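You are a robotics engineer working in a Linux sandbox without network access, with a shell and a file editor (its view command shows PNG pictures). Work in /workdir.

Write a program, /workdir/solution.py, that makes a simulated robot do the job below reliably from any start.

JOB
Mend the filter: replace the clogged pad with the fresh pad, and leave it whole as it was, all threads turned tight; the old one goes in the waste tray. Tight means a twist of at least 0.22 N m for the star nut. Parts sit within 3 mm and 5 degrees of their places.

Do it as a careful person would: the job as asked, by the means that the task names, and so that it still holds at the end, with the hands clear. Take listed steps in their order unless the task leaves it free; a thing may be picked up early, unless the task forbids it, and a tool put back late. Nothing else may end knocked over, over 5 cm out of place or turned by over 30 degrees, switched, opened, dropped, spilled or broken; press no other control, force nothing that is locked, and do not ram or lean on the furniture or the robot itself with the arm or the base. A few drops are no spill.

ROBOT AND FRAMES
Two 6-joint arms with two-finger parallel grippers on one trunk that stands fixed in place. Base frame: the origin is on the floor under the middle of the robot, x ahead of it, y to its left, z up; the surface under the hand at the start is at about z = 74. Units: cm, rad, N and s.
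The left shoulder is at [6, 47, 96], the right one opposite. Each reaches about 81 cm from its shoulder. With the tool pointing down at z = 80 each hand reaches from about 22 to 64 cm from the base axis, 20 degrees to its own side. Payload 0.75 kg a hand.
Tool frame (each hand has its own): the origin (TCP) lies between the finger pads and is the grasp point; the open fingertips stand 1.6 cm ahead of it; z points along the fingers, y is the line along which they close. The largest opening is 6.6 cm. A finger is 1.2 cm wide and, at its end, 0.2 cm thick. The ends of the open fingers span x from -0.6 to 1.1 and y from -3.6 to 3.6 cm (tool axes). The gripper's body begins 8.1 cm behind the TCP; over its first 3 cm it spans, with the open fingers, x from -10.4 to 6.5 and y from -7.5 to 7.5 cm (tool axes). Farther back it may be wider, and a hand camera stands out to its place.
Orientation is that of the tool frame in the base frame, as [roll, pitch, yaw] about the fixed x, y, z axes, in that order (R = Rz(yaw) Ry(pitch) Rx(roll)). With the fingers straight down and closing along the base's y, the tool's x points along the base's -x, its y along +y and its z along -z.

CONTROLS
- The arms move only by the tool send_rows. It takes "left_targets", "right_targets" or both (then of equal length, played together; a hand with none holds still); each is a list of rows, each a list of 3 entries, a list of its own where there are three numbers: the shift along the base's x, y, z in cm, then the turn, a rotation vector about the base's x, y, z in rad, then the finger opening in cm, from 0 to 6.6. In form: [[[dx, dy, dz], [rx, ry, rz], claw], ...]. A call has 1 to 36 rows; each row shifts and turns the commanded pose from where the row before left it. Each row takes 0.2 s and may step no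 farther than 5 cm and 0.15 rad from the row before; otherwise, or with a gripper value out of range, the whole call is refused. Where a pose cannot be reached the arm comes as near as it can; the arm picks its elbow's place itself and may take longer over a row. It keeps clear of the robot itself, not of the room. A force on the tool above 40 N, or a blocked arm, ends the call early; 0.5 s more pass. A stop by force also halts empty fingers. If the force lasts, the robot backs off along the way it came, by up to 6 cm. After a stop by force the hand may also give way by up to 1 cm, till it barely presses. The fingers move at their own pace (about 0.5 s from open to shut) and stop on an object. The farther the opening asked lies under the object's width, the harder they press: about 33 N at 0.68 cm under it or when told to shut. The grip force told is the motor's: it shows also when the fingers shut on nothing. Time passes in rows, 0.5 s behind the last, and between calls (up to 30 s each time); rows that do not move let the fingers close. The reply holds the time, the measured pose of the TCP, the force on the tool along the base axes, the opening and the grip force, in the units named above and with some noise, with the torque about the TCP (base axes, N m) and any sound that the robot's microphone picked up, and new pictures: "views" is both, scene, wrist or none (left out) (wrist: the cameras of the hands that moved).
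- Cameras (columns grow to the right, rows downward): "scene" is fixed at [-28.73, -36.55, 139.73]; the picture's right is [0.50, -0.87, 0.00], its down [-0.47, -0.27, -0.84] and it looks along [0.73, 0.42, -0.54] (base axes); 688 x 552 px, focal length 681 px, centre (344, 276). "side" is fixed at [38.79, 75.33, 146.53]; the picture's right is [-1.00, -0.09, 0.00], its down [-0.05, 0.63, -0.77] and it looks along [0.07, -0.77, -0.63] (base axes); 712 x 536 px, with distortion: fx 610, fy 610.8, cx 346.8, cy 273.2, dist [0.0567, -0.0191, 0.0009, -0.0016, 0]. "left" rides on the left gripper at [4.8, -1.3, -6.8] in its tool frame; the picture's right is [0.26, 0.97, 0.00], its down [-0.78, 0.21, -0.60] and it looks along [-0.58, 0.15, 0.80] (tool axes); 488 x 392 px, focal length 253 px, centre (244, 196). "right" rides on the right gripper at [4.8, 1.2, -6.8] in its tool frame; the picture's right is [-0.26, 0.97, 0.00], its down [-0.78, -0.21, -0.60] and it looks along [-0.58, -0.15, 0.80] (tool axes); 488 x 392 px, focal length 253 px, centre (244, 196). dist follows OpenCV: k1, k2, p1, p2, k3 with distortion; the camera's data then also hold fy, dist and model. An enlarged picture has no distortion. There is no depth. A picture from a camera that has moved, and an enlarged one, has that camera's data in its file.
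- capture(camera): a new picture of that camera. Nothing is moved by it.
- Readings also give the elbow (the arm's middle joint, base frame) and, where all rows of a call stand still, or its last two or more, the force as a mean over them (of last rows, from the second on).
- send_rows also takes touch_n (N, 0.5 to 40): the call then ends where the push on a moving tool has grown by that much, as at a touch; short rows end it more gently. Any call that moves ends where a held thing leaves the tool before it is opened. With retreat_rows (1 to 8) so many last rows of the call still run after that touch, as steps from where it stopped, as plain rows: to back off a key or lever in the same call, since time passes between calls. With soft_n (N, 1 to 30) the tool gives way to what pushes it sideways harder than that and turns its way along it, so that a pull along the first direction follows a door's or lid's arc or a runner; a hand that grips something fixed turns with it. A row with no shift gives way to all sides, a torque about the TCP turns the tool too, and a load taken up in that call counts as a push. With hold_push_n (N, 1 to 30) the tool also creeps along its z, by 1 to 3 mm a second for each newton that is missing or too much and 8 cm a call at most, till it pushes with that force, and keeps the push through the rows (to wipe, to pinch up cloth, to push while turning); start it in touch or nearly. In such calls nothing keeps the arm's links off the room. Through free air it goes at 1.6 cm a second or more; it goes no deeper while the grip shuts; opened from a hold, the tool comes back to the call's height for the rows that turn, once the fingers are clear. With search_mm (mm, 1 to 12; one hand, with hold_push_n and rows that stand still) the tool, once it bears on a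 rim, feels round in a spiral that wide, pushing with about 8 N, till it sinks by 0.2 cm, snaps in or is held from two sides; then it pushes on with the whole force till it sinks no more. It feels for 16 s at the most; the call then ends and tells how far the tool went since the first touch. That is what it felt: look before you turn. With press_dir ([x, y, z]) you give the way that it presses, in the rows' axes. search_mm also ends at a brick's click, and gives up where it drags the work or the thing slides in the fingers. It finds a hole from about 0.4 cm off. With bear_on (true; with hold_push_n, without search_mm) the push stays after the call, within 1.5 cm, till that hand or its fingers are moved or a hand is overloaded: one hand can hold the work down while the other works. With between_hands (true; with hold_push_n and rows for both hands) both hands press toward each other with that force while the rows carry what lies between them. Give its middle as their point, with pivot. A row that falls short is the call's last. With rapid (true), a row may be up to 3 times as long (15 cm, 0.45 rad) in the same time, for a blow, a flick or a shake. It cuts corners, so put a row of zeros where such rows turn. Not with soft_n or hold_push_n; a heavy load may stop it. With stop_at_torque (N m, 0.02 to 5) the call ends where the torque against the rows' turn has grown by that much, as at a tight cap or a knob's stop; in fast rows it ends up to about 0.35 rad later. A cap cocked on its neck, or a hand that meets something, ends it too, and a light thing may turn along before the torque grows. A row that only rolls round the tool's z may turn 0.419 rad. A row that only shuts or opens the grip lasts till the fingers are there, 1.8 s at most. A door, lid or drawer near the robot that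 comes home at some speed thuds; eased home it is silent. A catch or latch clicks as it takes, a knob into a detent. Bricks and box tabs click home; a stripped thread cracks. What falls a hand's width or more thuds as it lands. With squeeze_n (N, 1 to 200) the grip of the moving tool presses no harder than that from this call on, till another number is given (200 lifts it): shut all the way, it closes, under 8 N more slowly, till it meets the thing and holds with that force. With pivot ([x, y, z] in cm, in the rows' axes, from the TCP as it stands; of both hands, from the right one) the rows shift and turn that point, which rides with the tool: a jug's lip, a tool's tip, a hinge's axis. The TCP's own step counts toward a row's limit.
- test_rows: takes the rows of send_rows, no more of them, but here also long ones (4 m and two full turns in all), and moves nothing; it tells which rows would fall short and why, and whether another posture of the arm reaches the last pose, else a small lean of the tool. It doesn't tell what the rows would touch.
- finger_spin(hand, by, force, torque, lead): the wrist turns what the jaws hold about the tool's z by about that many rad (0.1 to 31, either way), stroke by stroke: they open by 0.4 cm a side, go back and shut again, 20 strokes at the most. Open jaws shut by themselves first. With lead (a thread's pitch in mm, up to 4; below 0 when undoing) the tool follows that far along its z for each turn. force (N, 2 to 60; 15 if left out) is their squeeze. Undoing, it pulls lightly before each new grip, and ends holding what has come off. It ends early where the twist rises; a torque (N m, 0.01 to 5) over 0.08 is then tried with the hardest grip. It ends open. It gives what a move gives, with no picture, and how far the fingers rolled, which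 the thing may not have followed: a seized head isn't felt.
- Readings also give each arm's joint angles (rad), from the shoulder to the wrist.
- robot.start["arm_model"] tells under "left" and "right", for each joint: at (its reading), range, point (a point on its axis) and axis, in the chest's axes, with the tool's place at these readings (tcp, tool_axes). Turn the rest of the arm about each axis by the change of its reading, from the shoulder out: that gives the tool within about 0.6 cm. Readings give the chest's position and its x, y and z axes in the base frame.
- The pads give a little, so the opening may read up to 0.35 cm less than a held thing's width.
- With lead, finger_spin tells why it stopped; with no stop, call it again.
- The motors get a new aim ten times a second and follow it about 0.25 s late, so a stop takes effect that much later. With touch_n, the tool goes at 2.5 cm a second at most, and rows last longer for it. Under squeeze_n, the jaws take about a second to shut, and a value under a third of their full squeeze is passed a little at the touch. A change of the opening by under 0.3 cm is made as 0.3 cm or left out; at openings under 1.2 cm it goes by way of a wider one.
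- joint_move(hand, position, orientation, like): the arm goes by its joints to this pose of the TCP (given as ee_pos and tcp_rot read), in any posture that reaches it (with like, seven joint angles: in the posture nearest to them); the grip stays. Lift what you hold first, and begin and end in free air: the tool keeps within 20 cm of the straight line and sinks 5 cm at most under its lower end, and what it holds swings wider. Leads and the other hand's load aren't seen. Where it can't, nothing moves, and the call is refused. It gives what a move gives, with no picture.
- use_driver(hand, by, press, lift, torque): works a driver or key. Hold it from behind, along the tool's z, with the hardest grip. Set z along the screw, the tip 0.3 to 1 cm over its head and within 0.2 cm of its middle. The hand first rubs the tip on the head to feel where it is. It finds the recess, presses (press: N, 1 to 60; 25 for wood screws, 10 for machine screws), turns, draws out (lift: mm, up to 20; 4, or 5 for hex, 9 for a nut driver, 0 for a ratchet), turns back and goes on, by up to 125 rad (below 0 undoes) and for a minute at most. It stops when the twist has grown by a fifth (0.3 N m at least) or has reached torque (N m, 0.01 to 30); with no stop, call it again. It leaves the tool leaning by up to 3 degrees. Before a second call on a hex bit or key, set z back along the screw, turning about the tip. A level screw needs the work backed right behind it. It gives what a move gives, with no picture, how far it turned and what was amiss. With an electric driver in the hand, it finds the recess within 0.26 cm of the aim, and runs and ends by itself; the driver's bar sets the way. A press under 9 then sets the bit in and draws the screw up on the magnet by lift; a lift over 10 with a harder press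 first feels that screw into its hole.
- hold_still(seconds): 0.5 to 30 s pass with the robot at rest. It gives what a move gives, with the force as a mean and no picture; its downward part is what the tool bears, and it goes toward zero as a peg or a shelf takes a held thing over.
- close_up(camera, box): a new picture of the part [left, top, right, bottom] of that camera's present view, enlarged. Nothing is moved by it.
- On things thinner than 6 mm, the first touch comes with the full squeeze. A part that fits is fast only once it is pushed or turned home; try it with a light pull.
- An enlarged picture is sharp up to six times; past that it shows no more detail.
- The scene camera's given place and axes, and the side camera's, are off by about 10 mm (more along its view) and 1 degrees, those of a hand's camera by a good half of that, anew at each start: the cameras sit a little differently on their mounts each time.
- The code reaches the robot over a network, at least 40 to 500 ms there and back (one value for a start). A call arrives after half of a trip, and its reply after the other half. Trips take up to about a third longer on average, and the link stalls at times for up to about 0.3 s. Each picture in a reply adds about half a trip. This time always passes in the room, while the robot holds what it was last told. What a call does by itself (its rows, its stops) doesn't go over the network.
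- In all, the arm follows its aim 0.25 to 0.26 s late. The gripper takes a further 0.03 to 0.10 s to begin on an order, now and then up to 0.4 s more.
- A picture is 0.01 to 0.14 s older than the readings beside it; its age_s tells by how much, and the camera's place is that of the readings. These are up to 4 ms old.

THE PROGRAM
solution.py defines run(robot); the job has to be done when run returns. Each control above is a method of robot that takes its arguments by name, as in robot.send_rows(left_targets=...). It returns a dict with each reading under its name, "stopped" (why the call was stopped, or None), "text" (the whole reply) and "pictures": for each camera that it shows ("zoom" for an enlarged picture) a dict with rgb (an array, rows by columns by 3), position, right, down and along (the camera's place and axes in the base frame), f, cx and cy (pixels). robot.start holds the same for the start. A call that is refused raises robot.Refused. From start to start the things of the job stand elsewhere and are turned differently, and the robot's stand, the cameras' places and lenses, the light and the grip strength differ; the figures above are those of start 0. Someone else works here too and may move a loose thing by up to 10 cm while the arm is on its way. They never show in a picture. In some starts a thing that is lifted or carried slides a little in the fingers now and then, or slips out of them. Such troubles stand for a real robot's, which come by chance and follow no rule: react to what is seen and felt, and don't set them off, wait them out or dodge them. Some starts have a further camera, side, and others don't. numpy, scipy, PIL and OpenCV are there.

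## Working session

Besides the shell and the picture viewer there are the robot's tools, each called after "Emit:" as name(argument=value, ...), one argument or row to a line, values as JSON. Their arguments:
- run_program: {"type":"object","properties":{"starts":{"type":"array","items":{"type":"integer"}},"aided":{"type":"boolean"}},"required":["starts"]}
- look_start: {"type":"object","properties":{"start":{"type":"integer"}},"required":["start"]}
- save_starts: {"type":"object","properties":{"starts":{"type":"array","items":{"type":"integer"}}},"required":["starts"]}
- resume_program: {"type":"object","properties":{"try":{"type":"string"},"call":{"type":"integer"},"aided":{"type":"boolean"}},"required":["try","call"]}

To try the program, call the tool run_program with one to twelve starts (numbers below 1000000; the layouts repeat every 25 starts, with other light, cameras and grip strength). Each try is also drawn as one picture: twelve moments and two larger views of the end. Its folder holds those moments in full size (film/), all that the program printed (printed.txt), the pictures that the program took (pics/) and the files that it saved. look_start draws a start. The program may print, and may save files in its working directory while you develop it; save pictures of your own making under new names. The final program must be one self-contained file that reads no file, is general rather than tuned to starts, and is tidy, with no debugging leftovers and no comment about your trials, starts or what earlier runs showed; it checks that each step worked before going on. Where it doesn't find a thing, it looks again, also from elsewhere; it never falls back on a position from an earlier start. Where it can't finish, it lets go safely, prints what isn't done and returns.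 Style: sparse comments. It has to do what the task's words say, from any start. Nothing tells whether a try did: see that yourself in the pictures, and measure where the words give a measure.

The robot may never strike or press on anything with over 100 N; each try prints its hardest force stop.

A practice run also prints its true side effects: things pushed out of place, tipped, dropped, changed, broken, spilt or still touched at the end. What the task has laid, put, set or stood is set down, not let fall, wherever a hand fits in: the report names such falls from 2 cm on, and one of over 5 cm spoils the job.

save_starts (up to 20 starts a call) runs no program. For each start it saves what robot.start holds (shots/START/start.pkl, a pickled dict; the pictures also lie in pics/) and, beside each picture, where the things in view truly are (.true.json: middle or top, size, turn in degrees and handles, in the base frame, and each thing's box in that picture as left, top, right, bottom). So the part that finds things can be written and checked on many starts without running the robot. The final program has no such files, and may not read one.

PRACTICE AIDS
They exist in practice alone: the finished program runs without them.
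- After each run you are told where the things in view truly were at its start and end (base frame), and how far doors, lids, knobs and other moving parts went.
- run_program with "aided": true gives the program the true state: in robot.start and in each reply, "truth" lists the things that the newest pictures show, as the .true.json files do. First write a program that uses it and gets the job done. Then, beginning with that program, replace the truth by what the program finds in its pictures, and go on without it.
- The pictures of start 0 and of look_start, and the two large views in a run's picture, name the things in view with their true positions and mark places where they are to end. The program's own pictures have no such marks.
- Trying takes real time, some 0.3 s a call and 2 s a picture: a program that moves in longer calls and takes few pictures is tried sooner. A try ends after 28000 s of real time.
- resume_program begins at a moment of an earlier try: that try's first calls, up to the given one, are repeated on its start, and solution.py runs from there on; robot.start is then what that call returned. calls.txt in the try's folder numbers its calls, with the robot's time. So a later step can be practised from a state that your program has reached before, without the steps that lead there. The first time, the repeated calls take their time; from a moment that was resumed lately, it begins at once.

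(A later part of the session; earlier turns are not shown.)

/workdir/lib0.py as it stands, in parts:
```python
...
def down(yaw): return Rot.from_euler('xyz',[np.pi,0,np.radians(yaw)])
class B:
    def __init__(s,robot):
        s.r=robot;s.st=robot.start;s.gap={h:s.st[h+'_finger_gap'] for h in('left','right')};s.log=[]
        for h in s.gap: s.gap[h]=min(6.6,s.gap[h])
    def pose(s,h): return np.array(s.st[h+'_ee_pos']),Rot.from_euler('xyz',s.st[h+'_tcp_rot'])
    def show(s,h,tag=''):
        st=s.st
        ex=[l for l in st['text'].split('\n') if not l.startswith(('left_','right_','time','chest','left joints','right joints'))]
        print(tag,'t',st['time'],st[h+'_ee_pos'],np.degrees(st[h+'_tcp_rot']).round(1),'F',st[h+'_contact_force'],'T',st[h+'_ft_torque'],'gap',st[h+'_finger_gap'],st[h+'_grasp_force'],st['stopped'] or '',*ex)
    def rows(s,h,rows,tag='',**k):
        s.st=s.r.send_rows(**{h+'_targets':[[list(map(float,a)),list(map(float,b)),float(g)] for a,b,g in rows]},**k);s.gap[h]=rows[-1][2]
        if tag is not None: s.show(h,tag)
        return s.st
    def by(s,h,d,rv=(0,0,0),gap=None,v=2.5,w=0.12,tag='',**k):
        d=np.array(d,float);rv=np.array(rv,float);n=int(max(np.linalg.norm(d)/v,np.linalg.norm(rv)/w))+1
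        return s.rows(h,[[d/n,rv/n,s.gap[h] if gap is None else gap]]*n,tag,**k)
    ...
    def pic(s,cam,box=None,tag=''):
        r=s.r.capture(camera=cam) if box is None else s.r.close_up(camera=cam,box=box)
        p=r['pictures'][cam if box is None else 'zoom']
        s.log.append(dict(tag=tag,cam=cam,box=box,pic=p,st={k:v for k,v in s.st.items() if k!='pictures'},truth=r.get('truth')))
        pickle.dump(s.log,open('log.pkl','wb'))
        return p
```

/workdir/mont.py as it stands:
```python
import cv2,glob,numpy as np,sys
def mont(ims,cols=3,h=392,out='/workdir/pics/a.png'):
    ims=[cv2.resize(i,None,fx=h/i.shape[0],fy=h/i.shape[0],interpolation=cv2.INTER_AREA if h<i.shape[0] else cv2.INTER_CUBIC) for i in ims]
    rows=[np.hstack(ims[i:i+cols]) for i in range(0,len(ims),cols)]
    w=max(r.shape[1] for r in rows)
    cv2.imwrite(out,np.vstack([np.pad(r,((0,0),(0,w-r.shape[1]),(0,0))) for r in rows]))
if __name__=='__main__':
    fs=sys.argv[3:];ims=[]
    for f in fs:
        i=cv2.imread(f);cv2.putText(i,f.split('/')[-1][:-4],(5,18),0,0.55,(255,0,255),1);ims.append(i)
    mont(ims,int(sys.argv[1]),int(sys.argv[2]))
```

View /workdir/pics/a.png

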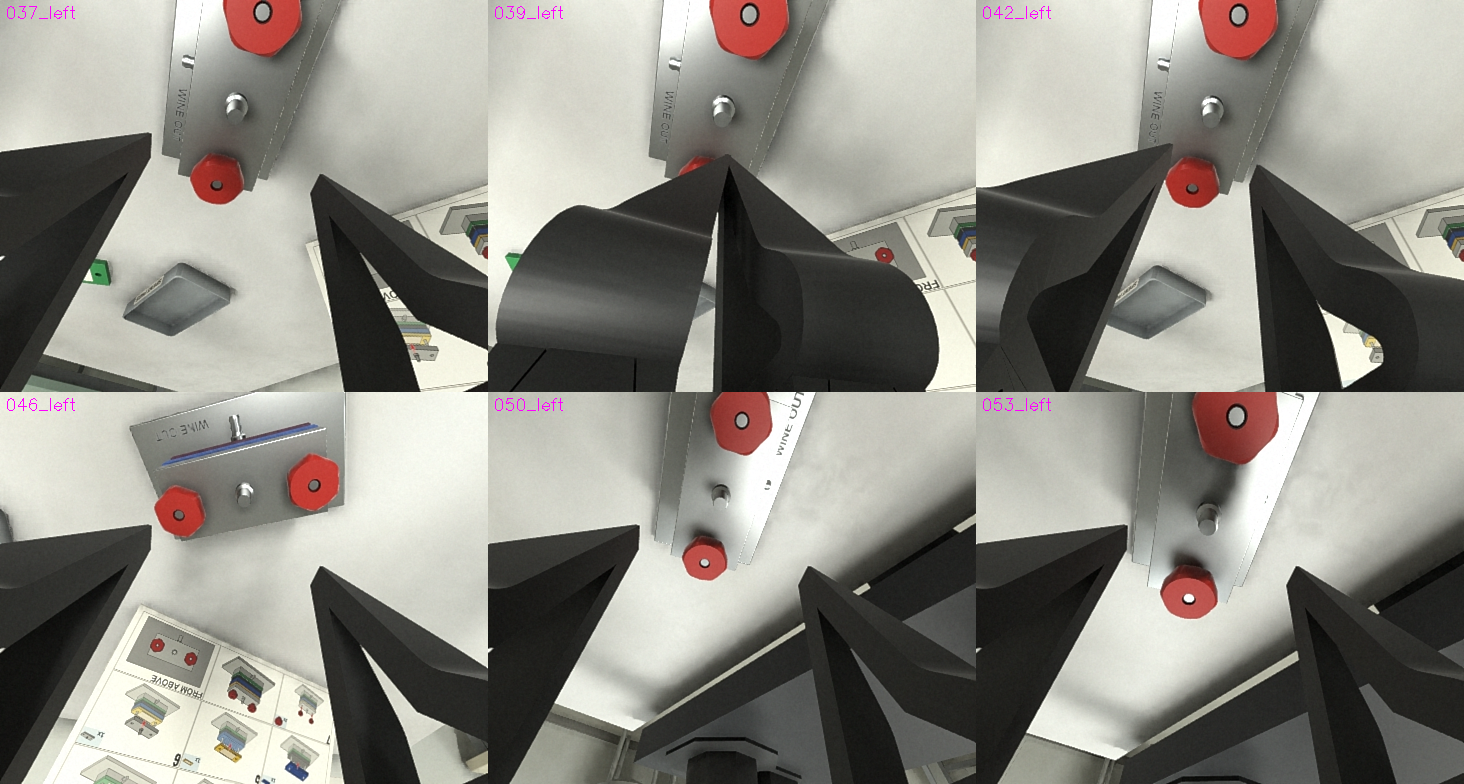

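```bash
cd /workdir; cat > kin.py <<'E'
import numpy as np
from scipy.spatial.transform import Rotation as Rot
J6=[0,1,3,4,5,6]
def rodr(v):
    a=np.linalg.norm(v)
    if a<1e-12: return np.eye(3)
    x,y,z=v/a;K=np.array([[0,-z,y],[z,0,-x],[-y,x,0]])
    return np.eye(3)+np.sin(a)*K+(1-np.cos(a))*K@K
def rvec(R): return Rot.from_matrix(R).as_rotvec()
class Kin:
    def __init__(s,st,h):
        m=st['arm_model'][h];o=np.array(st['chest position'])
        s.q0=np.array(m['at'])[J6];s.pt=np.array(m['point'])[J6]+o;s.ax=np.array(m['axis'])[J6];s.ax/=np.linalg.norm(s.ax,axis=1)[:,None]
        s.tcp=np.array(m['tcp'])+o;s.R0=Rot.from_matrix(np.array(m['tool_axes']).T).as_matrix();s.rng=np.array(m['range'])[J6]
    def fk(s,q,jac=False):
        R=np.eye(3);t=np.zeros(3);A=[];P=[]
        for i in range(6):
            A.append(R@s.ax[i]);P.append(R@s.pt[i]+t)
            r=rodr(s.ax[i]*(q[i]-s.q0[i]));t=R@(s.pt[i]-r@s.pt[i])+t;R=R@r
        p=R@s.tcp+t
        if not jac: return p,R@s.R0
        A=np.array(A);return p,R@s.R0,np.vstack([np.cross(A,p-np.array(P)).T,A.T])
    def ik(s,p,R,q):
        q=np.array(q,float)
        for i in range(40):
            p1,R1,J=s.fk(q,True);e=np.r_[p-p1,rvec(R@R1.T)]
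            if np.abs(e).max()<1e-6:break
            d=np.linalg.solve(J,e);q+=d*min(1,0.3/np.abs(d).max())
        return q
E
python3 - <<'E'
import re
s=open('/workdir/lib0.py').read()
s=s.replace("        if tag is not None: s.show(h,tag)","        s.calls.append((h,rows,k,{a:b for a,b in s.st.items() if a!='pictures'}))\n        if tag is not None: s.show(h,tag)")
s=s.replace("s.log=[]","s.log=[];s.calls=[]")
s=s.replace("        pickle.dump(s.log,open('log.pkl','wb'))\n","")
s+='''    def dump(s):
        pickle.dump(dict(log=s.log,calls=s.calls,start={k:v for k,v in s.r.start.items()}),open('log.pkl','wb'))
'''
open('/workdir/lib0.py','w').write(s)
E
cat > solution.py <<'E'
import sys; sys.path.insert(0,'/workdir')
from lib0 import *
from kin import *
def run(robot):
    b=B(robot);h='left';rng=np.random.default_rng(0)
    T={t['name']:t for t in robot.start['truth']}['filter foot'];c=np.array(T['centre'][:2]+[0]);yaw=T['yaw']+180
    b.by('right',[-3,-15,0],tag=None)
    K=Kin(robot.start,h)
    pc,Rc=b.pose(h)
    def cmd(p,R,**k):
        nonlocal pc,Rc
        b.by(h,p-pc,(R*Rc.inv()).as_rotvec(),tag=None,**k);pc,Rc=p,R
    for dy,z,off in [(0,95,(0,0)),(0,100,(-2,0)),(40,95,(0,0)),(80,94,(0,0)),(80,100,(8,0)),(80,100,(-4,0)),(80,100,(0,8)),(130,96,(0,0)),(180,96,(0,0)),(180,92,(0,4)),(100,92,(0,0)),(0,92,(0,0)),(-50,95,(0,0)),(-90,95,(0,0)),(0,94,(0,4)),(0,94,(0,-4))]:
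        R=down(yaw+dy)
        cmd(c+R.apply([off[0],off[1],0])+[0,0,z],R);b.pic(h)
    cmd(c+[0,0,95],down(yaw+60))
    for i in range(50):
        q=K.ik(pc,Rc.as_matrix(),np.array(b.st[h+'_joint angles'])[J6])
        if i==0:q0=q
        q=q0+rng.uniform(-1,1,6)*[.025,.03,.03,.04,.04,.04]
        p,R=K.fk(q);cmd(p,Rot.from_matrix(R))
        if i%5==0:b.pic(h,tag='small')
    b.pic(h,[170,20,330,150],'zoom')
    b.pic(h,[100,100,360,220],'zoom')
    b.dump()
E
```

```text
(no output)
```

Emit:
run_program(
  starts=[0,7,12],
  aided=true,
)

```text
start 0: the program ran to its end; ended at 96 s after 96 calls; force stops 0; side effects: none; picture: runs/006_start0/film.png
truly, at the start (base frame, cm): filter foot middle [39.9, 10.0, 79.7], turned -62.0 degrees; fresh pad middle [39.6, -30.1, 74.4], turned -148.0 degrees; collector plate middle [39.9, 10.0, 79.1], turned -62.0 degrees; feed plate middle [39.9, 10.0, 80.5], turned -62.0 degrees; coarse pad middle [39.9, 10.0, 81.6], turned -62.0 degrees; head plate middle [39.9, 10.0, 83.9], turned -62.0 degrees; star nut middle [37.7, 14.3, 84.6], turned -62.0 degrees; star nut middle [42.2, 5.8, 84.6], turned -62.0 degrees; clogged pad middle [39.9, 10.0, 77.9], turned -62.0 degrees; scrap top [57.0, -25.0, 74.4], turned -90.0 degrees; waste tray middle [57.0, -25.0, 75.4], turned -90.0 degrees
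truly, at the end (base frame, cm): filter foot middle [39.9, 10.0, 79.7], turned -62.0 degrees; fresh pad middle [39.6, -30.1, 74.4], turned -148.0 degrees; collector plate middle [39.9, 10.0, 79.1], turned -62.0 degrees; feed plate middle [39.9, 10.0, 80.5], turned -62.0 degrees; coarse pad middle [39.9, 10.0, 81.6], turned -62.0 degrees; head plate middle [39.9, 10.0, 83.9], turned -62.0 degrees; star nut middle [37.7, 14.3, 84.6], turned -62.0 degrees; star nut middle [42.2, 5.8, 84.6], turned -62.0 degrees; clogged pad middle [39.9, 10.0, 77.9], turned -62.0 degrees; scrap top [57.0, -25.0, 74.4], turned -90.0 degrees; waste tray middle [57.0, -25.0, 75.4], turned -90.0 degrees; filter leaflet middle [78.0, 16.7, 87.3], turned -109.0 degrees

start 7: the program ran to its end; ended at 91 s after 96 calls; force stops 0; side effects: none; picture: runs/006_start7/film.png
truly, at the start (base frame, cm): filter foot middle [39.4, 13.2, 79.7], turned -111.0 degrees; fresh pad middle [26.7, -8.1, 74.4], turned 156.0 degrees; collector plate middle [39.4, 13.2, 79.1], turned -111.0 degrees; feed plate middle [39.4, 13.2, 80.5], turned -111.0 degrees; coarse pad middle [39.4, 13.2, 81.6], turned -111.0 degrees; head plate middle [39.4, 13.2, 83.9], turned -111.0 degrees; star nut middle [41.1, 17.7, 84.6], turned -111.0 degrees; star nut middle [37.6, 8.7, 84.6], turned -111.0 degrees; clogged pad middle [39.4, 13.2, 77.9], turned -111.0 degrees; scrap top [52.0, -20.0, 74.4], turned -90.0 degrees; waste tray middle [52.0, -20.0, 75.4], turned -90.0 degrees; filter leaflet middle [70.7, 20.1, 87.3], turned -100.0 degrees
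truly, at the end (base frame, cm): filter foot middle [39.4, 13.2, 79.7], turned -111.0 degrees; fresh pad middle [26.7, -8.1, 74.4], turned 156.0 degrees; collector plate middle [39.4, 13.2, 79.1], turned -111.0 degrees; feed plate middle [39.4, 13.2, 80.5], turned -111.0 degrees; coarse pad middle [39.4, 13.2, 81.6], turned -111.0 degrees; head plate middle [39.4, 13.2, 83.9], turned -111.0 degrees; star nut middle [41.1, 17.7, 84.6], turned -111.0 degrees; star nut middle [37.6, 8.7, 84.6], turned -111.0 degrees; clogged pad middle [39.4, 13.2, 77.9], turned -111.0 degrees; scrap top [52.0, -20.0, 74.4], turned -90.0 degrees; waste tray middle [52.0, -20.0, 75.4], turned -90.0 degrees; filter leaflet middle [70.7, 20.1, 87.3], turned -100.0 degrees

start 12: the program ran to its end; ended at 111 s after 96 calls; force stops 0; side effects: none; picture: runs/006_start12/film.png
truly, at the start (base frame, cm): filter foot middle [43.5, 19.2, 79.7], turned -53.0 degrees; fresh pad middle [49.0, -0.3, 74.4], turned -16.0 degrees; collector plate middle [43.5, 19.2, 79.1], turned -53.0 degrees; feed plate middle [43.5, 19.2, 80.5], turned -53.0 degrees; coarse pad middle [43.5, 19.2, 81.6], turned -53.0 degrees; head plate middle [43.5, 19.2, 83.9], turned -53.0 degrees; star nut middle [40.7, 23.0, 84.6], turned -53.0 degrees; star nut middle [46.4, 15.3, 84.6], turned -53.0 degrees; clogged pad middle [43.5, 19.2, 77.9], turned -53.0 degrees; scrap top [43.4, -16.8, 74.4], turned 140.0 degrees; waste tray middle [43.4, -16.8, 75.4], turned 140.0 degrees
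truly, at the end (base frame, cm): filter foot middle [43.5, 19.2, 79.7], turned -53.0 degrees; fresh pad middle [49.0, -0.3, 74.4], turned -16.0 degrees; collector plate middle [43.5, 19.2, 79.1], turned -53.0 degrees; feed plate middle [43.5, 19.2, 80.5], turned -53.0 degrees; coarse pad middle [43.5, 19.2, 81.6], turned -53.0 degrees; head plate middle [43.5, 19.2, 83.9], turned -53.0 degrees; star nut middle [40.7, 23.0, 84.6], turned -53.0 degrees; star nut middle [46.4, 15.3, 84.6], turned -53.0 degrees; clogged pad middle [43.5, 19.2, 77.9], turned -53.0 degrees; scrap top [43.4, -16.8, 74.4], turned 140.0 degrees; waste tray middle [43.4, -16.8, 75.4], turned 140.0 degrees; filter leaflet middle [73.9, 27.2, 87.3], turned -92.0 degrees
```

```bash
cd /workdir; cat > fr.py <<'E'
import pickle,numpy as np
from kin import *
np.set_printoptions(precision=3,suppress=True,linewidth=200)
for s in (0,7,12):
    D=pickle.load(open(f'runs/006_start{s}/log.pkl','rb'));st=D['start'];h='left';K=Kin(st,h)
    pc=np.array(st[h+'_ee_pos']);Rc=Rot.from_euler('xyz',st[h+'_tcp_rot']).as_matrix()
    E=[];TQ=[];FK=[];DQ=[];qp=None
    for hh,rows,k,r in D['calls']:
        if hh!=h: continue
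        for d,rv,g in rows: pc=pc+d;Rc=rodr(np.array(rv))@Rc
        qr=np.array(r[h+'_joint angles'])[J6]
        p,R,J=K.fk(qr,True);pr=np.array(r[h+'_ee_pos']);Rr=Rot.from_euler('xyz',r[h+'_tcp_rot']).as_matrix()
        FK.append(np.r_[pr-p,rvec(Rr@R.T)])
        q=K.ik(pr,Rr,qr);qc=K.ik(pc,Rc,q)
        tq=J.T@np.r_[np.array(r[h+'_contact_force'])/100,r[h+'_ft_torque']]
        E.append(qc-q);TQ.append(tq);DQ.append(q-qp if qp is not None else q*0);qp=q
        if 'out of reach' in r['text']: print(r['text'])
    E,TQ,FK,DQ=map(np.array,(E,TQ,FK,DQ))
    print('fk err',FK.mean(0),FK.std(0))
    for j in range(6):
        a=np.polyfit(E[18:,j],TQ[18:,j],1);res=TQ[18:,j]-np.polyval(a,E[18:,j])
        up=DQ[18:,j]>0.003;dn=DQ[18:,j]<-0.003
        print(j,'kp',a,'res %.3f'%res.std(),'up %.4f %.4f'%(E[18:,j][up].mean(),E[18:,j][up].std()),'dn %.4f %.4f'%(E[18:,j][dn].mean(),E[18:,j][dn].std()),'tq up %.3f %.3f'%(TQ[18:,j][up].mean(),TQ[18:,j][up].std()),'dn %.3f'%TQ[18:,j][dn].mean())
    if s==0: print(np.c_[DQ,E*1000][:34].round(3))
E
python3 fr.py; python3 - <<'E'
import pickle
from mont import mont
D=[pickle.load(open(f'/workdir/runs/006_start{s}/log.pkl','rb')) for s in (0,7,12)]
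mont([d['log'][i]['pic']['rgb'][...,::-1] for d in D for i in (3,-2,-1)])
E
```

```text
fk err [-0.01   0.006  0.001  0.     0.    -0.   ] [0.028 0.028 0.035 0.001 0.001 0.001]
0 kp [-27.215  -0.07 ] res 0.256 up 0.0016 0.0018 dn -0.0071 0.0017 tq up -0.075 0.301 dn 0.136
1 kp [-37.424   0.233] res 1.010 up 0.0144 0.0031 dn -0.0097 0.0083 tq up -0.722 0.862 dn 0.887
2 kp [-147.876   -3.722] res 1.238 up -0.0174 0.0049 dn -0.0328 0.0081 tq up -1.672 0.902 dn 1.839
3 kp [-12.494  -0.019] res 0.140 up 0.0019 0.0028 dn -0.0038 0.0024 tq up -0.078 0.108 dn 0.053
4 kp [ 5.617 -0.175] res 1.279 up 0.0139 0.0053 dn 0.0099 0.0041 tq up -0.282 1.243 dn -0.223
5 kp [-12.029  -0.026] res 0.039 up 0.0032 0.0024 dn -0.0078 0.0026 tq up -0.082 0.023 dn 0.079
[[  0.      0.      0.      0.      0.     -0.      0.943   6.323 -16.917 -17.973 -10.589   3.635]
 [  0.001   0.086  -0.302  -0.001   0.215   0.002   9.385   4.636 -25.329 -17.442   1.712  11.265]
 [ -0.001  -0.063   0.292  -0.009  -0.227   0.685   0.709 -14.878  -7.931  -9.23    3.932  15.639]
 [ -0.     -0.001   0.028  -0.01   -0.03    0.704   1.153  -7.491 -13.392   1.252   6.47    9.53 ]
 [  0.153  -0.12    0.021  -0.002   0.112   0.16    1.783 -17.506 -22.868   3.692  12.742   3.118]
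 [ -0.22    0.165  -0.308   0.      0.121  -0.214  -2.359  18.185 -48.592   3.095  24.573  -7.618]
 [ -0.003  -0.33    0.533   0.001  -0.197  -0.008  -6.801 -11.721  -7.256   2.034   6.868  -6.49 ]
 [  0.075   0.268  -0.301  -0.013   0.043   0.949  -4.781   0.405 -11.011  16.621 -10.279  -6.27 ]
 [  0.      0.01   -0.017  -0.002   0.014   0.866  -5.976  -9.901   6.196  20.555 -25.071  -0.605]
 [  0.074   0.      0.137   0.005  -0.136   0.08   -1.126 -17.07   15.88   15.562 -29.64   -2.496]
 [ -0.066   0.006  -0.015  -0.003  -0.009  -1.454 -12.827   8.131 -22.271  15.097   1.358 -21.611]
 [ -0.014   0.001   0.001   0.031   0.     -1.768   0.747   5.028 -19.359 -15.874  -4.108   0.648]
 [ -0.002   0.002  -0.09    0.003   0.11   -0.876   1.846 -17.062   3.016 -17.432 -27.105   2.851]
 [ -0.     -0.     -0.017  -0.009   0.018  -0.691   1.417 -16.071  18.54   -6.996 -44.05   -4.803]
 [ -0.073   0.031  -0.018   0.009  -0.036   1.474  -0.378   3.414 -16.176 -19.622  -5.877  17.585]
 [  0.147  -0.053   0.109  -0.001  -0.048   0.159   6.545 -21.655   6.869 -19.273 -12.155  13.328]
 [ -0.062  -0.003  -0.041  -0.019   0.031   0.979 -10.054   9.132 -32.933  -0.356  11.372   3.707]
 [ -0.001   0.002  -0.04   -0.035   0.035   0.036  -2.505  -6.171 -20.321  -4.475   1.385   0.356]
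 [ -0.001   0.012   0.019   0.07   -0.     -0.063  -3.413   9.754  -9.06   -1.034   1.612  -9.404]
 [  0.005  -0.024   0.024  -0.054  -0.008   0.03    4.359  -7.552 -21.618  -7.948  13.071   3.297]
 [ -0.013   0.004  -0.035  -0.014  -0.006   0.013 -10.66   11.731 -28.604   1.79    3.621  -1.059]
 [  0.002  -0.001   0.039   0.07   -0.004  -0.      3.265  10.053 -10.002   0.24    9.269  -0.748]
 [  0.004   0.001  -0.036  -0.017  -0.01   -0.016   3.316   8.975 -25.234  -3.968   5.819 -11.938]
 [ -0.      0.029   0.037  -0.029  -0.003  -0.008  -6.606   9.968 -14.77   -3.648  12.859  -3.213]
 [  0.     -0.016  -0.005   0.033  -0.029   0.021  -1.516  -6.914 -42.466   5.76   14.378   0.29 ]
 [ -0.021   0.004   0.006  -0.038   0.044  -0.04   -5.901  19.025 -24.594  -7.813  21.791  -5.1  ]
 [  0.003  -0.009  -0.011   0.034  -0.042  -0.003   4.023 -12.56  -33.524   2.25   12.505  -2.639]
 [  0.004   0.     -0.018  -0.013   0.001   0.039   3.654  -9.85  -37.04   -2.154  17.001   8.353]
 [  0.      0.017   0.001  -0.038   0.028   0.027  -6.917  17.891 -21.446  -2.493  15.931   1.476]
 [  0.003   0.001   0.008   0.024   0.001   0.004   2.487  17.572 -21.212  -1.034  14.435   2.967]
 [  0.03   -0.001   0.011   0.005  -0.003  -0.005  -1.908 -11.61  -16.859  -0.463  10.206  -8.531]
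 [ -0.019  -0.      0.002   0.027  -0.034  -0.001  -9.325   4.964 -21.739   7.473  10.661 -11.609]
 [  0.017   0.001  -0.021   0.002   0.059   0.007  -0.64   18.002 -42.23   -0.319  20.914  -0.755]
 [ -0.033   0.004   0.026   0.002  -0.025  -0.048  -6.264  13.776 -16.048  -5.998   6.013 -10.151]]
fk err [-0.014  0.012  0.022  0.    -0.    -0.   ] [0.026 0.025 0.031 0.001 0.001 0.001]
0 kp [-27.178   0.114] res 0.247 up 0.0099 0.0022 dn 0.0019 0.0013 tq up -0.153 0.242 dn 0.046
1 kp [-35.741   0.127] res 0.936 up 0.0097 0.0030 dn -0.0129 0.0066 tq up -0.145 1.042 dn 0.673
2 kp [-190.558   -2.589] res 1.188 up -0.0069 0.0045 dn -0.0213 0.0050 tq up -1.740 0.657 dn 1.938
3 kp [-9.233 -0.15 ] res 0.124 up -0.0112 0.0026 dn -0.0164 0.0022 tq up -0.075 0.104 dn 0.021
4 kp [-50.69   -0.047] res 1.225 up 0.0038 0.0044 dn -0.0007 0.0032 tq up -0.207 1.299 dn -0.051
5 kp [-11.919   0.124] res 0.047 up 0.0148 0.0036 dn 0.0042 0.0029 tq up -0.077 0.025 dn 0.088
fk err [-0.015  0.02  -0.012 -0.     0.     0.   ] [0.024 0.026 0.032 0.001 0.001 0.001]
0 kp [-30.518  -0.107] res 0.238 up 0.0038 0.0011 dn -0.0070 0.0021 tq up -0.245 0.284 dn 0.117
1 kp [-34.792   0.028] res 0.801 up 0.0094 0.0029 dn -0.0164 0.0028 tq up -0.304 0.785 dn 0.748
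2 kp [-148.673   -2.256] res 0.986 up -0.0071 0.0047 dn -0.0237 0.0044 tq up -1.467 0.799 dn 1.663
3 kp [-13.742   0.039] res 0.136 up 0.0074 0.0021 dn 0.0028 0.0026 tq up -0.077 0.132 dn 0.019
4 kp [67.747 -0.695] res 1.052 up 0.0107 0.0031 dn 0.0067 0.0035 tq up 0.060 1.006 dn -0.152
5 kp [-10.484  -0.018] res 0.041 up 0.0030 0.0031 dn -0.0070 0.0034 tq up -0.064 0.024 dn 0.069
```

View /workdir/pics/a.png

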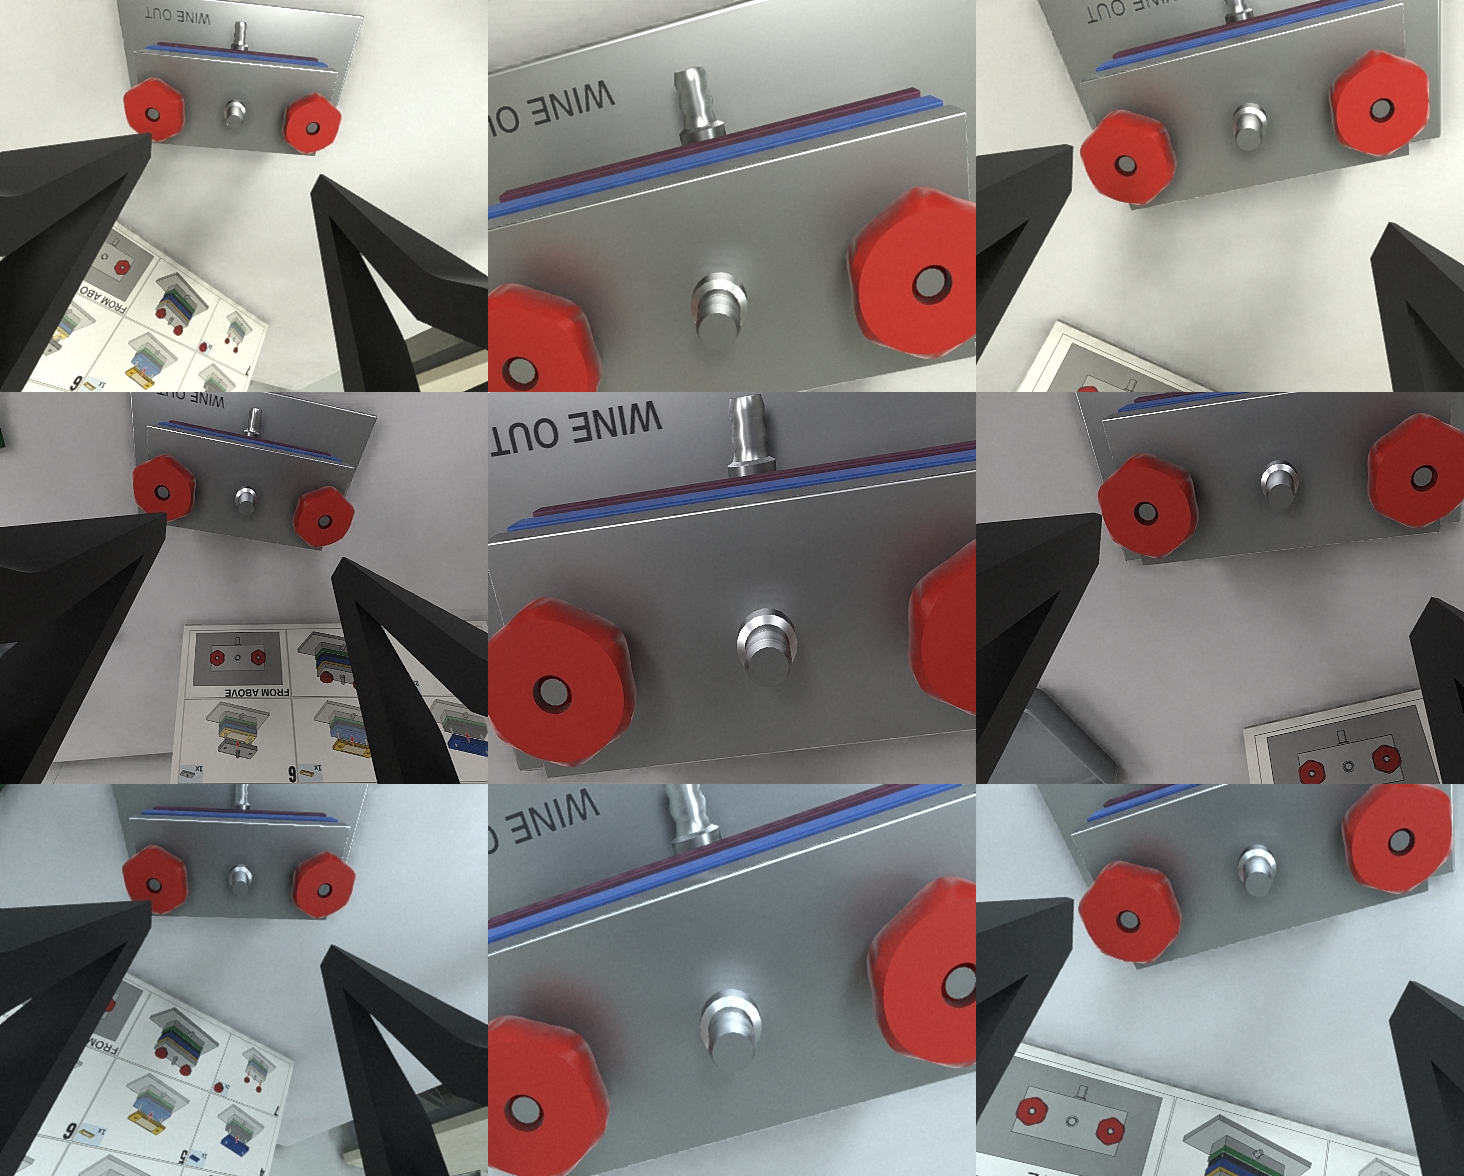

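```bash
cd /workdir; cat > fr.py <<'E'
import pickle,numpy as np
from kin import *
np.set_printoptions(precision=3,suppress=True,linewidth=200)
for s in (0,7,12):
    D=pickle.load(open(f'runs/006_start{s}/log.pkl','rb'));st=D['start'];h='left';K=Kin(st,h)
    pc=np.array(st[h+'_ee_pos']);Rc=Rot.from_euler('xyz',st[h+'_tcp_rot']).as_matrix()
    E=[];W=[];DQ=[];qp=None;Js=[]
    for hh,rows,k,r in D['calls']:
        if hh!=h: continue
        for d,rv,g in rows: pc=pc+d;Rc=rodr(np.array(rv))@Rc
        qr=np.array(r[h+'_joint angles'])[J6]
        pr=np.array(r[h+'_ee_pos']);Rr=Rot.from_euler('xyz',r[h+'_tcp_rot']).as_matrix()
        q=K.ik(pr,Rr,qr);qc=K.ik(pc,Rc,q)
        Js.append(K.fk(q,True)[2]);W.append(np.r_[np.array(r[h+'_contact_force']),r[h+'_ft_torque']])
        E.append(qc-q);DQ.append(q-qp if qp is not None else q*0);qp=q
    E,W,DQ=map(np.array,(E,W,DQ));E,W,DQ=E[18:],W[18:],DQ[18:]
    A=np.c_[W,np.ones(len(W))];c=np.linalg.lstsq(A,E*1000,rcond=None)[0]
    print(c.T,(A@c-E*1000).std(0),(E*1000).std(0));
    if s==0:
        print(Js[20].T)
        for j in (1,2):
            o=np.argsort(DQ[:,j]);print(j,(DQ[o,j]*1000).round().astype(int),(E[o,j]*1000).round().astype(int),sep='\n')
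E
python3 fr.py
```

```text
[[  2.578   2.149  -0.363 -17.981 -12.577  11.088  -2.417]
 [ -2.228   0.2     4.424  -1.033 -18.969  -1.748   4.959]
 [  1.319   0.173   2.012 -36.81   12.563   9.542 -24.65 ]
 [ -0.612  -0.444  -0.324  40.741 -24.488  -9.563  -1.265]
 [ -0.174  -0.088   0.355   4.13  -29.847  -4.397  12.033]
 [  0.069   0.03    0.159   4.854   1.902 -63.394  -2.186]] [3.639 3.838 5.754 2.697 4.594 2.751] [ 4.56  12.409  9.653  3.745  5.056  5.861]
[[-36.43  -34.22   -0.      0.      0.     -1.   ]
 [ -0.128   0.14  -49.977   0.738   0.675   0.   ]
 [-15.711  17.187 -29.929   0.738   0.675   0.   ]
 [-14.691 -13.328  -0.674  -0.671   0.734   0.111]
 [-13.418  14.796  -0.109   0.74    0.672   0.034]
 [  0.007   0.005   0.     -0.029  -0.019   0.999]]
1
[-24 -23 -16 -15 -11 -11 -11 -10  -9  -8  -4  -3  -3  -2  -1  -1  -1  -1  -1  -1  -1  -1  -1   0   0   0   0   0   0   0   1   1   1   1   1   2   2   2   3   4   4   4   9  11  12  17  26  26  29]
[ -8 -10  -7 -18 -19 -14  -8 -17 -13 -10  -9  16  -8   3  12   8   5  14  -5  10   6 -12 -13  -8   9   5 -19  12 -18 -10   0  13  18  18   9   5  -1  14  21  19  12  14  16  14  10  18  15  17  10]
2
[-42 -40 -38 -36 -35 -27 -24 -23 -22 -21 -18 -18 -16 -14 -11 -10  -6  -5  -2  -1   0   1   1   1   1   2   2   2   3   5   6   7   8  10  11  12  16  17  17  19  19  23  24  26  37  39  39  41  42]
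[-19 -19 -31 -25 -29 -32 -28 -45 -45 -42 -37 -30 -30 -40 -34 -38 -23 -42 -18 -11 -31 -21 -23 -36 -20 -35 -22 -36 -24 -23 -25 -16 -21 -14 -17  -7 -24 -20 -17 -18  -9 -15 -22 -16 -15 -19 -10 -17 -24]
[[  2.168   1.896  -0.69   -7.79  -11.849   4.93    5.793]
 [ -1.948   0.337   4.427   2.951 -12.461   0.661   1.992]
 [ -0.968  -1.828   1.99   -3.083 -20.771  -5.852 -12.409]
 [ -0.587  -0.51    0.375  41.045 -27.003  -7.488 -13.786]
 [  0.281   0.266   0.583 -21.525 -13.29   -0.597   1.897]
 [  0.181   0.203  -0.225 -18.278  27.489 -57.437   9.833]] [3.531 3.689 4.206 2.118 3.58  2.881] [ 4.244 11.02   8.112  3.395  4.239  5.991]
[[  2.875   3.537  -0.255   8.527 -21.167  11.939  -1.57 ]
 [ -2.166   0.053   4.68  -26.177  14.226  -0.251  -0.001]
 [  1.21   -0.046   2.165 -21.028 -25.04   -0.58  -14.253]
 [  0.127   0.289   0.138  40.77  -10.208  -6.989   4.92 ]
 [ -1.498  -1.675   0.072  -6.631 -16.148  -3.228   9.229]
 [ -0.099  -0.276   0.107   1.529  10.627 -68.191  -2.042]] [4.266 3.499 4.846 2.361 3.564 3.122] [ 5.453 11.46   9.248  3.21   4.046  5.81 ]
```

```bash
cd /workdir; cat > solution.py <<'E'
import sys; sys.path.insert(0,'/workdir')
from lib0 import *
from kin import *
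np.set_printoptions(precision=1)
def run(robot):
    b=B(robot);h='left';rng=np.random.default_rng(0)
    K=Kin(robot.start,h)
    pc,Rc=b.pose(h);Rc=Rc.as_matrix()
    def Q():
        p,R=b.pose(h);return K.ik(p,R.as_matrix(),np.array(b.st[h+'_joint angles'])[J6])
    def cmd(qs,**k):
        nonlocal pc,Rc
        rows=[]
        for q in qs:
            p,R=K.fk(q);rows.append([p-pc,rvec(R@Rc.T),6.6]);pc,Rc=p,R
        b.rows(h,rows,tag=None,**k)
    def pr(t,qc): print(t,b.st['time'],(Q()-q0)*1e3,'cmd',(qc-q0)*1e3,b.st[h+'_contact_force'],b.st[h+'_ft_torque'])
    qa=Q();q0=K.ik(np.array([40,15,92.]),down(150).as_matrix(),qa)
    cmd(np.linspace(qa,q0,14)[1:]);pr('arrive',q0)
    for t in (.5,1,4,10):
        b.st=robot.hold_still(seconds=t);pr('hold',q0)
    b.st=robot.capture(camera='left');print(b.st.keys())
    f=np.array([4.5,13,9,3,2,5])*1e-3
    for a in [1,2,3,4,3,2,1,0,-1,-2,-3,-2,-1,0]:
        cmd([q0+a*f*.6]);pr('step',q0+a*f*.6)
    for k in range(6):
        s=rng.choice([-1,1],6)
        cmd([q0+s*f*4,q0+s*f*4])
        cmd([q0-s*f*a*(-1)**i for i,a in enumerate(np.linspace(2.5,0.5,10))]+[q0]);pr('dither',q0)
    for k in range(6):
        s=rng.choice([-1,1],6)
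        cmd([q0+s*f*4,q0+s*f*4])
        cmd([q0+s*f*a for a in np.linspace(3,-1,5)]);pr('comp '+str(s),q0-s*f)
E
```

```text
(no output)
```

Emit:
run_program(
  starts=[0],
)

```text
start 0: the program crashed; ended at 36 s after 22 calls; force stops 0; side effects: none; picture: runs/007_start0/film.png
truly, at the start (base frame, cm): filter foot middle [39.9, 10.0, 79.7], turned -62.0 degrees; fresh pad middle [39.6, -30.1, 74.4], turned -148.0 degrees; collector plate middle [39.9, 10.0, 79.1], turned -62.0 degrees; feed plate middle [39.9, 10.0, 80.5], turned -62.0 degrees; coarse pad middle [39.9, 10.0, 81.6], turned -62.0 degrees; head plate middle [39.9, 10.0, 83.9], turned -62.0 degrees; star nut middle [37.7, 14.3, 84.6], turned -62.0 degrees; star nut middle [42.2, 5.8, 84.6], turned -62.0 degrees; clogged pad middle [39.9, 10.0, 77.9], turned -62.0 degrees; scrap top [57.0, -25.0, 74.4], turned -90.0 degrees; waste tray middle [57.0, -25.0, 75.4], turned -90.0 degrees
truly, at the end (base frame, cm): filter foot middle [39.9, 10.0, 79.7], turned -62.0 degrees; fresh pad middle [39.6, -30.1, 74.4], turned -148.0 degrees; collector plate middle [39.9, 10.0, 79.1], turned -62.0 degrees; feed plate middle [39.9, 10.0, 80.5], turned -62.0 degrees; coarse pad middle [39.9, 10.0, 81.6], turned -62.0 degrees; head plate middle [39.9, 10.0, 83.9], turned -62.0 degrees; star nut middle [37.7, 14.3, 84.6], turned -62.0 degrees; star nut middle [42.2, 5.8, 84.6], turned -62.0 degrees; clogged pad middle [39.9, 10.0, 77.9], turned -62.0 degrees; scrap top [57.0, -25.0, 74.4], turned -90.0 degrees; waste tray middle [57.0, -25.0, 75.4], turned -90.0 degrees; filter leaflet middle [78.0, 16.7, 87.3], turned -109.0 degrees
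3.4  9.1 31.3 14.6 -5.6 -2.9] cmd [ 8.1 23.4 16.2  5.4  3.6  9. ] [1.3, -0.2, 1.8] [0.0, -0.02, -0.03]
step 25.3 [ 0.3 15.5 40.3 14.3 -6.5  2.7] cmd [10.8 31.2 21.6  7.2  4.8 12. ] [2.1, -0.1, 3.6] [0.08, 0.04, -0.1]
step 26.2 [-0.3 16.8 40.2 18.  -1.4  1.1] cmd [ 8.1 23.4 16.2  5.4  3.6  9. ] [-1.3, 1.5, 1.5] [-0.01, 0.08, -0.03]
step 27.1 [ 0.2 17.  34.3 17.   0.3  1.9] cmd [ 5.4 15.6 10.8  3.6  2.4  6. ] [-2.8, 2.2, -1.8] [-0.04, -0.1, -0.01]
step 27.9 [-0.1 16.8 30.  14.5 -3.9 -3.6] cmd [2.7 7.8 5.4 1.8 1.2 3. ] [0.8, -1.2, -2.8] [0.03, 0.06, 0.1]
step 28.8 [ 0.4 12.7 25.7 14.6 -3.6 -4.1] cmd [0. 0. 0. 0. 0. 0.] [-0.6, 0.4, -4.1] [-0.1, -0.01, 0.1]
step 29.7 [-3.7  1.4 23.5 13.7 -6.3 -7.9] cmd [-2.7 -7.8 -5.4 -1.8 -1.2 -3. ] [1.3, -1.4, -2.1] [0.04, 0.06, 0.06]
step 30.6 [-4.9 -2.3 13.6  7.8 -3.8 -9.2] cmd [ -5.4 -15.6 -10.8  -3.6  -2.4  -6. ] [-0.2, -0.4, -4.2] [-0.05, 0.0, 0.06]
step 31.5 [ -7.7 -11.5   9.3   5.6  -4.1 -11.3] cmd [ -8.1 -23.4 -16.2  -5.4  -3.6  -9. ] [-0.9, -0.7, -3.4] [0.04, -0.06, 0.06]
step 32.4 [ -8.7 -11.3   7.9   8.1  -1.4 -13.1] cmd [ -5.4 -15.6 -10.8  -3.6  -2.4  -6. ] [-3.1, 2.6, -2.8] [-0.02, -0.09, 0.05]
step 33.3 [ -9.  -11.2   7.5   9.2  -5.4 -13.7] cmd [-2.7 -7.8 -5.4 -1.8 -1.2 -3. ] [-0.3, 0.2, -0.3] [-0.04, -0.12, 0.02]
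step 34.1 [ -8.7 -12.4  12.9  11.9  -7.1 -12.2] cmd [0. 0. 0. 0. 0. 0.] [0.4, -0.3, 2.7] [0.02, -0.05, -0.06]
Traceback (most recent call last):
  File "solution.py", line 29, in run
    cmd([q0-s*f*a*(-1)**i for i,a in enumerate(np.linspace(2.5,0.5,10))]+[q0]);pr('dither',q0)
    ~~~^^^^^^^^^^^^^^^^^^^^^^^^^^^^^^^^^^^^^^^^^^^^^^^^^^^^^^^^^^^^^^^^^^^^^^^
  File "solution.py", line 16, in cmd
    b.rows(h,rows,tag=None,**k)
    ~~~~~~^^^^^^^^^^^^^^^^^^^^^
  File "/workdir/lib0.py", line 15, in rows
    s.st=s.r.send_rows(**{h+'_targets':[[list(map(float,a)),list(map(float,b)),float(g)] for a,b,g in rows]},**k);s.gap[h]=rows[-1][2]
         ~~~~~~~~~~~~~^^^^^^^^^^^^^^^^^^^^^^^^^^^^^^^^^^^^^^^^^^^^^^^^^^^^^^^^^^^^^^^^^^^^^^^^^^^^^^^^^^^^^^^^^^^
Refused: row 1 steps farther than a row can; nothing moved
```

```bash
cd /workdir; head -9 runs/007_start0/printed.txt; sed -i 's/q0-s\*f\*a\*(-1)\*\*i for i,a in enumerate(np.linspace(2.5,0.5,10))/q0+s*f*a*(-1)**i for i,a in enumerate(np.linspace(2.2,0.8,10))/; s/for a in \[1,2,3,4,3,2,1,0,-1,-2,-3,-2,-1,0\]/for a in []/; s/for t in (.5,1,4,10)/for t in []/; s/;print(b.st.keys())//' solution.py
```

```text
arrive 3.3 [ -1.8 -13.5  14.   13.4  -5.5  -2.8] cmd [0. 0. 0. 0. 0. 0.] [-0.4, -2.2, 2.9] [0.1, 0.01, 0.07]
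hold 4.5 [ -1.8 -13.1  14.7  13.4  -6.7  -2.8] cmd [0. 0. 0. 0. 0. 0.] [0.4, -0.5, 3.1] [0.08, 0.07, 0.08]
hold 6.1 [ -2.  -13.4  16.6  13.4  -8.2  -3. ] cmd [0. 0. 0. 0. 0. 0.] [-0.8, -0.5, 2.8] [0.07, 0.08, 0.11]
hold 10.8 [ -2.8 -12.3  17.3  13.9  -8.   -4. ] cmd [0. 0. 0. 0. 0. 0.] [0.0, -0.9, 2.3] [0.07, 0.07, 0.06]
hold 21.5 [ -4.2 -10.1  18.6  14.8  -7.7  -5.6] cmd [0. 0. 0. 0. 0. 0.] [-0.6, 0.8, 0.3] [0.04, 0.04, 0.06]
dict_keys(['stopped', 'text', 'taken', 'pictures'])
step 22.6 [-4.2 -1.1 19.5 14.6 -5.2 -4.5] cmd [2.7 7.8 5.4 1.8 1.2 3. ] [-1.6, 2.5, 1.5] [-0.06, -0.07, -0.06]
step 23.5 [-4.3  3.3 22.8 14.5 -4.7 -3.6] cmd [ 5.4 15.6 10.8  3.6  2.4  6. ] [1.5, -0.1, 2.2] [-0.07, -0.06, -0.04]
step 24.4 [-3.4  9.1 31.3 14.6 -5.6 -2.9] cmd [ 8.1 23.4 16.2  5.4  3.6  9. ] [1.3, -0.2, 1.8] [0.0, -0.02, -0.03]
```

Emit:
run_program(
  starts=[0],
)

```text
start 0: the program ran to its end; ended at 44 s after 26 calls; force stops 0; side effects: none; picture: runs/008_start0/film.png
truly, at the start (base frame, cm): filter foot middle [39.9, 10.0, 79.7], turned -62.0 degrees; fresh pad middle [39.6, -30.1, 74.4], turned -148.0 degrees; collector plate middle [39.9, 10.0, 79.1], turned -62.0 degrees; feed plate middle [39.9, 10.0, 80.5], turned -62.0 degrees; coarse pad middle [39.9, 10.0, 81.6], turned -62.0 degrees; head plate middle [39.9, 10.0, 83.9], turned -62.0 degrees; star nut middle [37.7, 14.3, 84.6], turned -62.0 degrees; star nut middle [42.2, 5.8, 84.6], turned -62.0 degrees; clogged pad middle [39.9, 10.0, 77.9], turned -62.0 degrees; scrap top [57.0, -25.0, 74.4], turned -90.0 degrees; waste tray middle [57.0, -25.0, 75.4], turned -90.0 degrees
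truly, at the end (base frame, cm): filter foot middle [39.9, 10.0, 79.7], turned -62.0 degrees; fresh pad middle [39.6, -30.1, 74.4], turned -148.0 degrees; collector plate middle [39.9, 10.0, 79.1], turned -62.0 degrees; feed plate middle [39.9, 10.0, 80.5], turned -62.0 degrees; coarse pad middle [39.9, 10.0, 81.6], turned -62.0 degrees; head plate middle [39.9, 10.0, 83.9], turned -62.0 degrees; star nut middle [37.7, 14.3, 84.6], turned -62.0 degrees; star nut middle [42.2, 5.8, 84.6], turned -62.0 degrees; clogged pad middle [39.9, 10.0, 77.9], turned -62.0 degrees; scrap top [57.0, -25.0, 74.4], turned -90.0 degrees; waste tray middle [57.0, -25.0, 75.4], turned -90.0 degrees; filter leaflet middle [78.0, 16.7, 87.3], turned -109.0 degrees
arrive 3.3 [ -0.1 -12.7  12.4  12.8  -2.5  -0.9] cmd [0. 0. 0. 0. 0. 0.] [-0.6, -2.0, 2.8] [0.11, 0.02, 0.07]
dither 7.5 [ -2.9  -2.4  26.4  13.7  -5.5 -10.9] cmd [0. 0. 0. 0. 0. 0.] [-2.8, 0.9, -2.1] [-0.02, -0.02, 0.04]
dither 11.4 [ -8.6  -4.7  23.7  11.6  -9.3 -10.1] cmd [0. 0. 0. 0. 0. 0.] [1.8, -0.6, 0.5] [0.08, 0.03, -0.12]
dither 15.4 [-3.4 -6.2 21.4 13.4 -6.8 -9.4] cmd [0. 0. 0. 0. 0. 0.] [-4.7, 4.0, -1.9] [-0.06, -0.04, 0.03]
dither 19.4 [-3.1  0.7 22.5 13.  -7.5 -9. ] cmd [0. 0. 0. 0. 0. 0.] [1.1, -2.3, -1.1] [0.09, 0.03, 0.04]
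dither 23.4 [-7.4 -2.9 26.1 14.8 -9.1 -7.9] cmd [0. 0. 0. 0. 0. 0.] [-1.0, 0.5, -1.1] [-0.02, 0.02, -0.02]
dither 27.3 [ -6.   -2.8  15.1  10.8  -5.4 -13.3] cmd [0. 0. 0. 0. 0. 0.] [1.1, -0.3, 0.8] [0.0, 0.07, 0.0]
comp [-1 -1 -1 -1 -1 -1] 30.1 [-5.2  0.3 23.4 13.3 -7.2 -6.2] cmd [ 4.5 13.   9.   3.   2.   5. ] [0.9, 0.0, 1.7] [0.02, -0.04, -0.08]
comp [-1 -1 -1  1  1  1] 32.9 [-6.6 -3.8 23.3 11.6 -9.8 -8.1] cmd [ 4.5 13.   9.  -3.  -2.  -5. ] [0.8, 0.1, 2.0] [-0.03, 0.0, 0.09]
comp [-1  1  1 -1 -1  1] 35.6 [-4.4  4.1 11.3 11.2  1.6 -3.7] cmd [  4.5 -13.   -9.    3.    2.   -5. ] [0.5, 0.6, -4.8] [-0.03, -0.09, 0.09]
comp [ 1  1 -1  1  1  1] 38.4 [ -3.8  -3.2  23.9  14.1  -9.4 -10.1] cmd [ -4.5 -13.    9.   -3.   -2.   -5. ] [7.0, -7.2, -0.5] [0.03, 0.06, 0.1]
comp [ 1  1  1 -1  1 -1] 41.2 [ -6.1  -1.1  17.3  17.1  -5.6 -11.2] cmd [ -4.5 -13.   -9.    3.   -2.    5. ] [-0.6, -0.9, -3.7] [0.07, 0.04, -0.08]
comp [ 1  1  1  1 -1 -1] 44.0 [ -5.6   0.5  13.3  12.   -2.  -11.2] cmd [ -4.5 -13.   -9.   -3.    2.    5. ] [1.7, -1.3, -2.8] [0.01, 0.09, -0.07]
```

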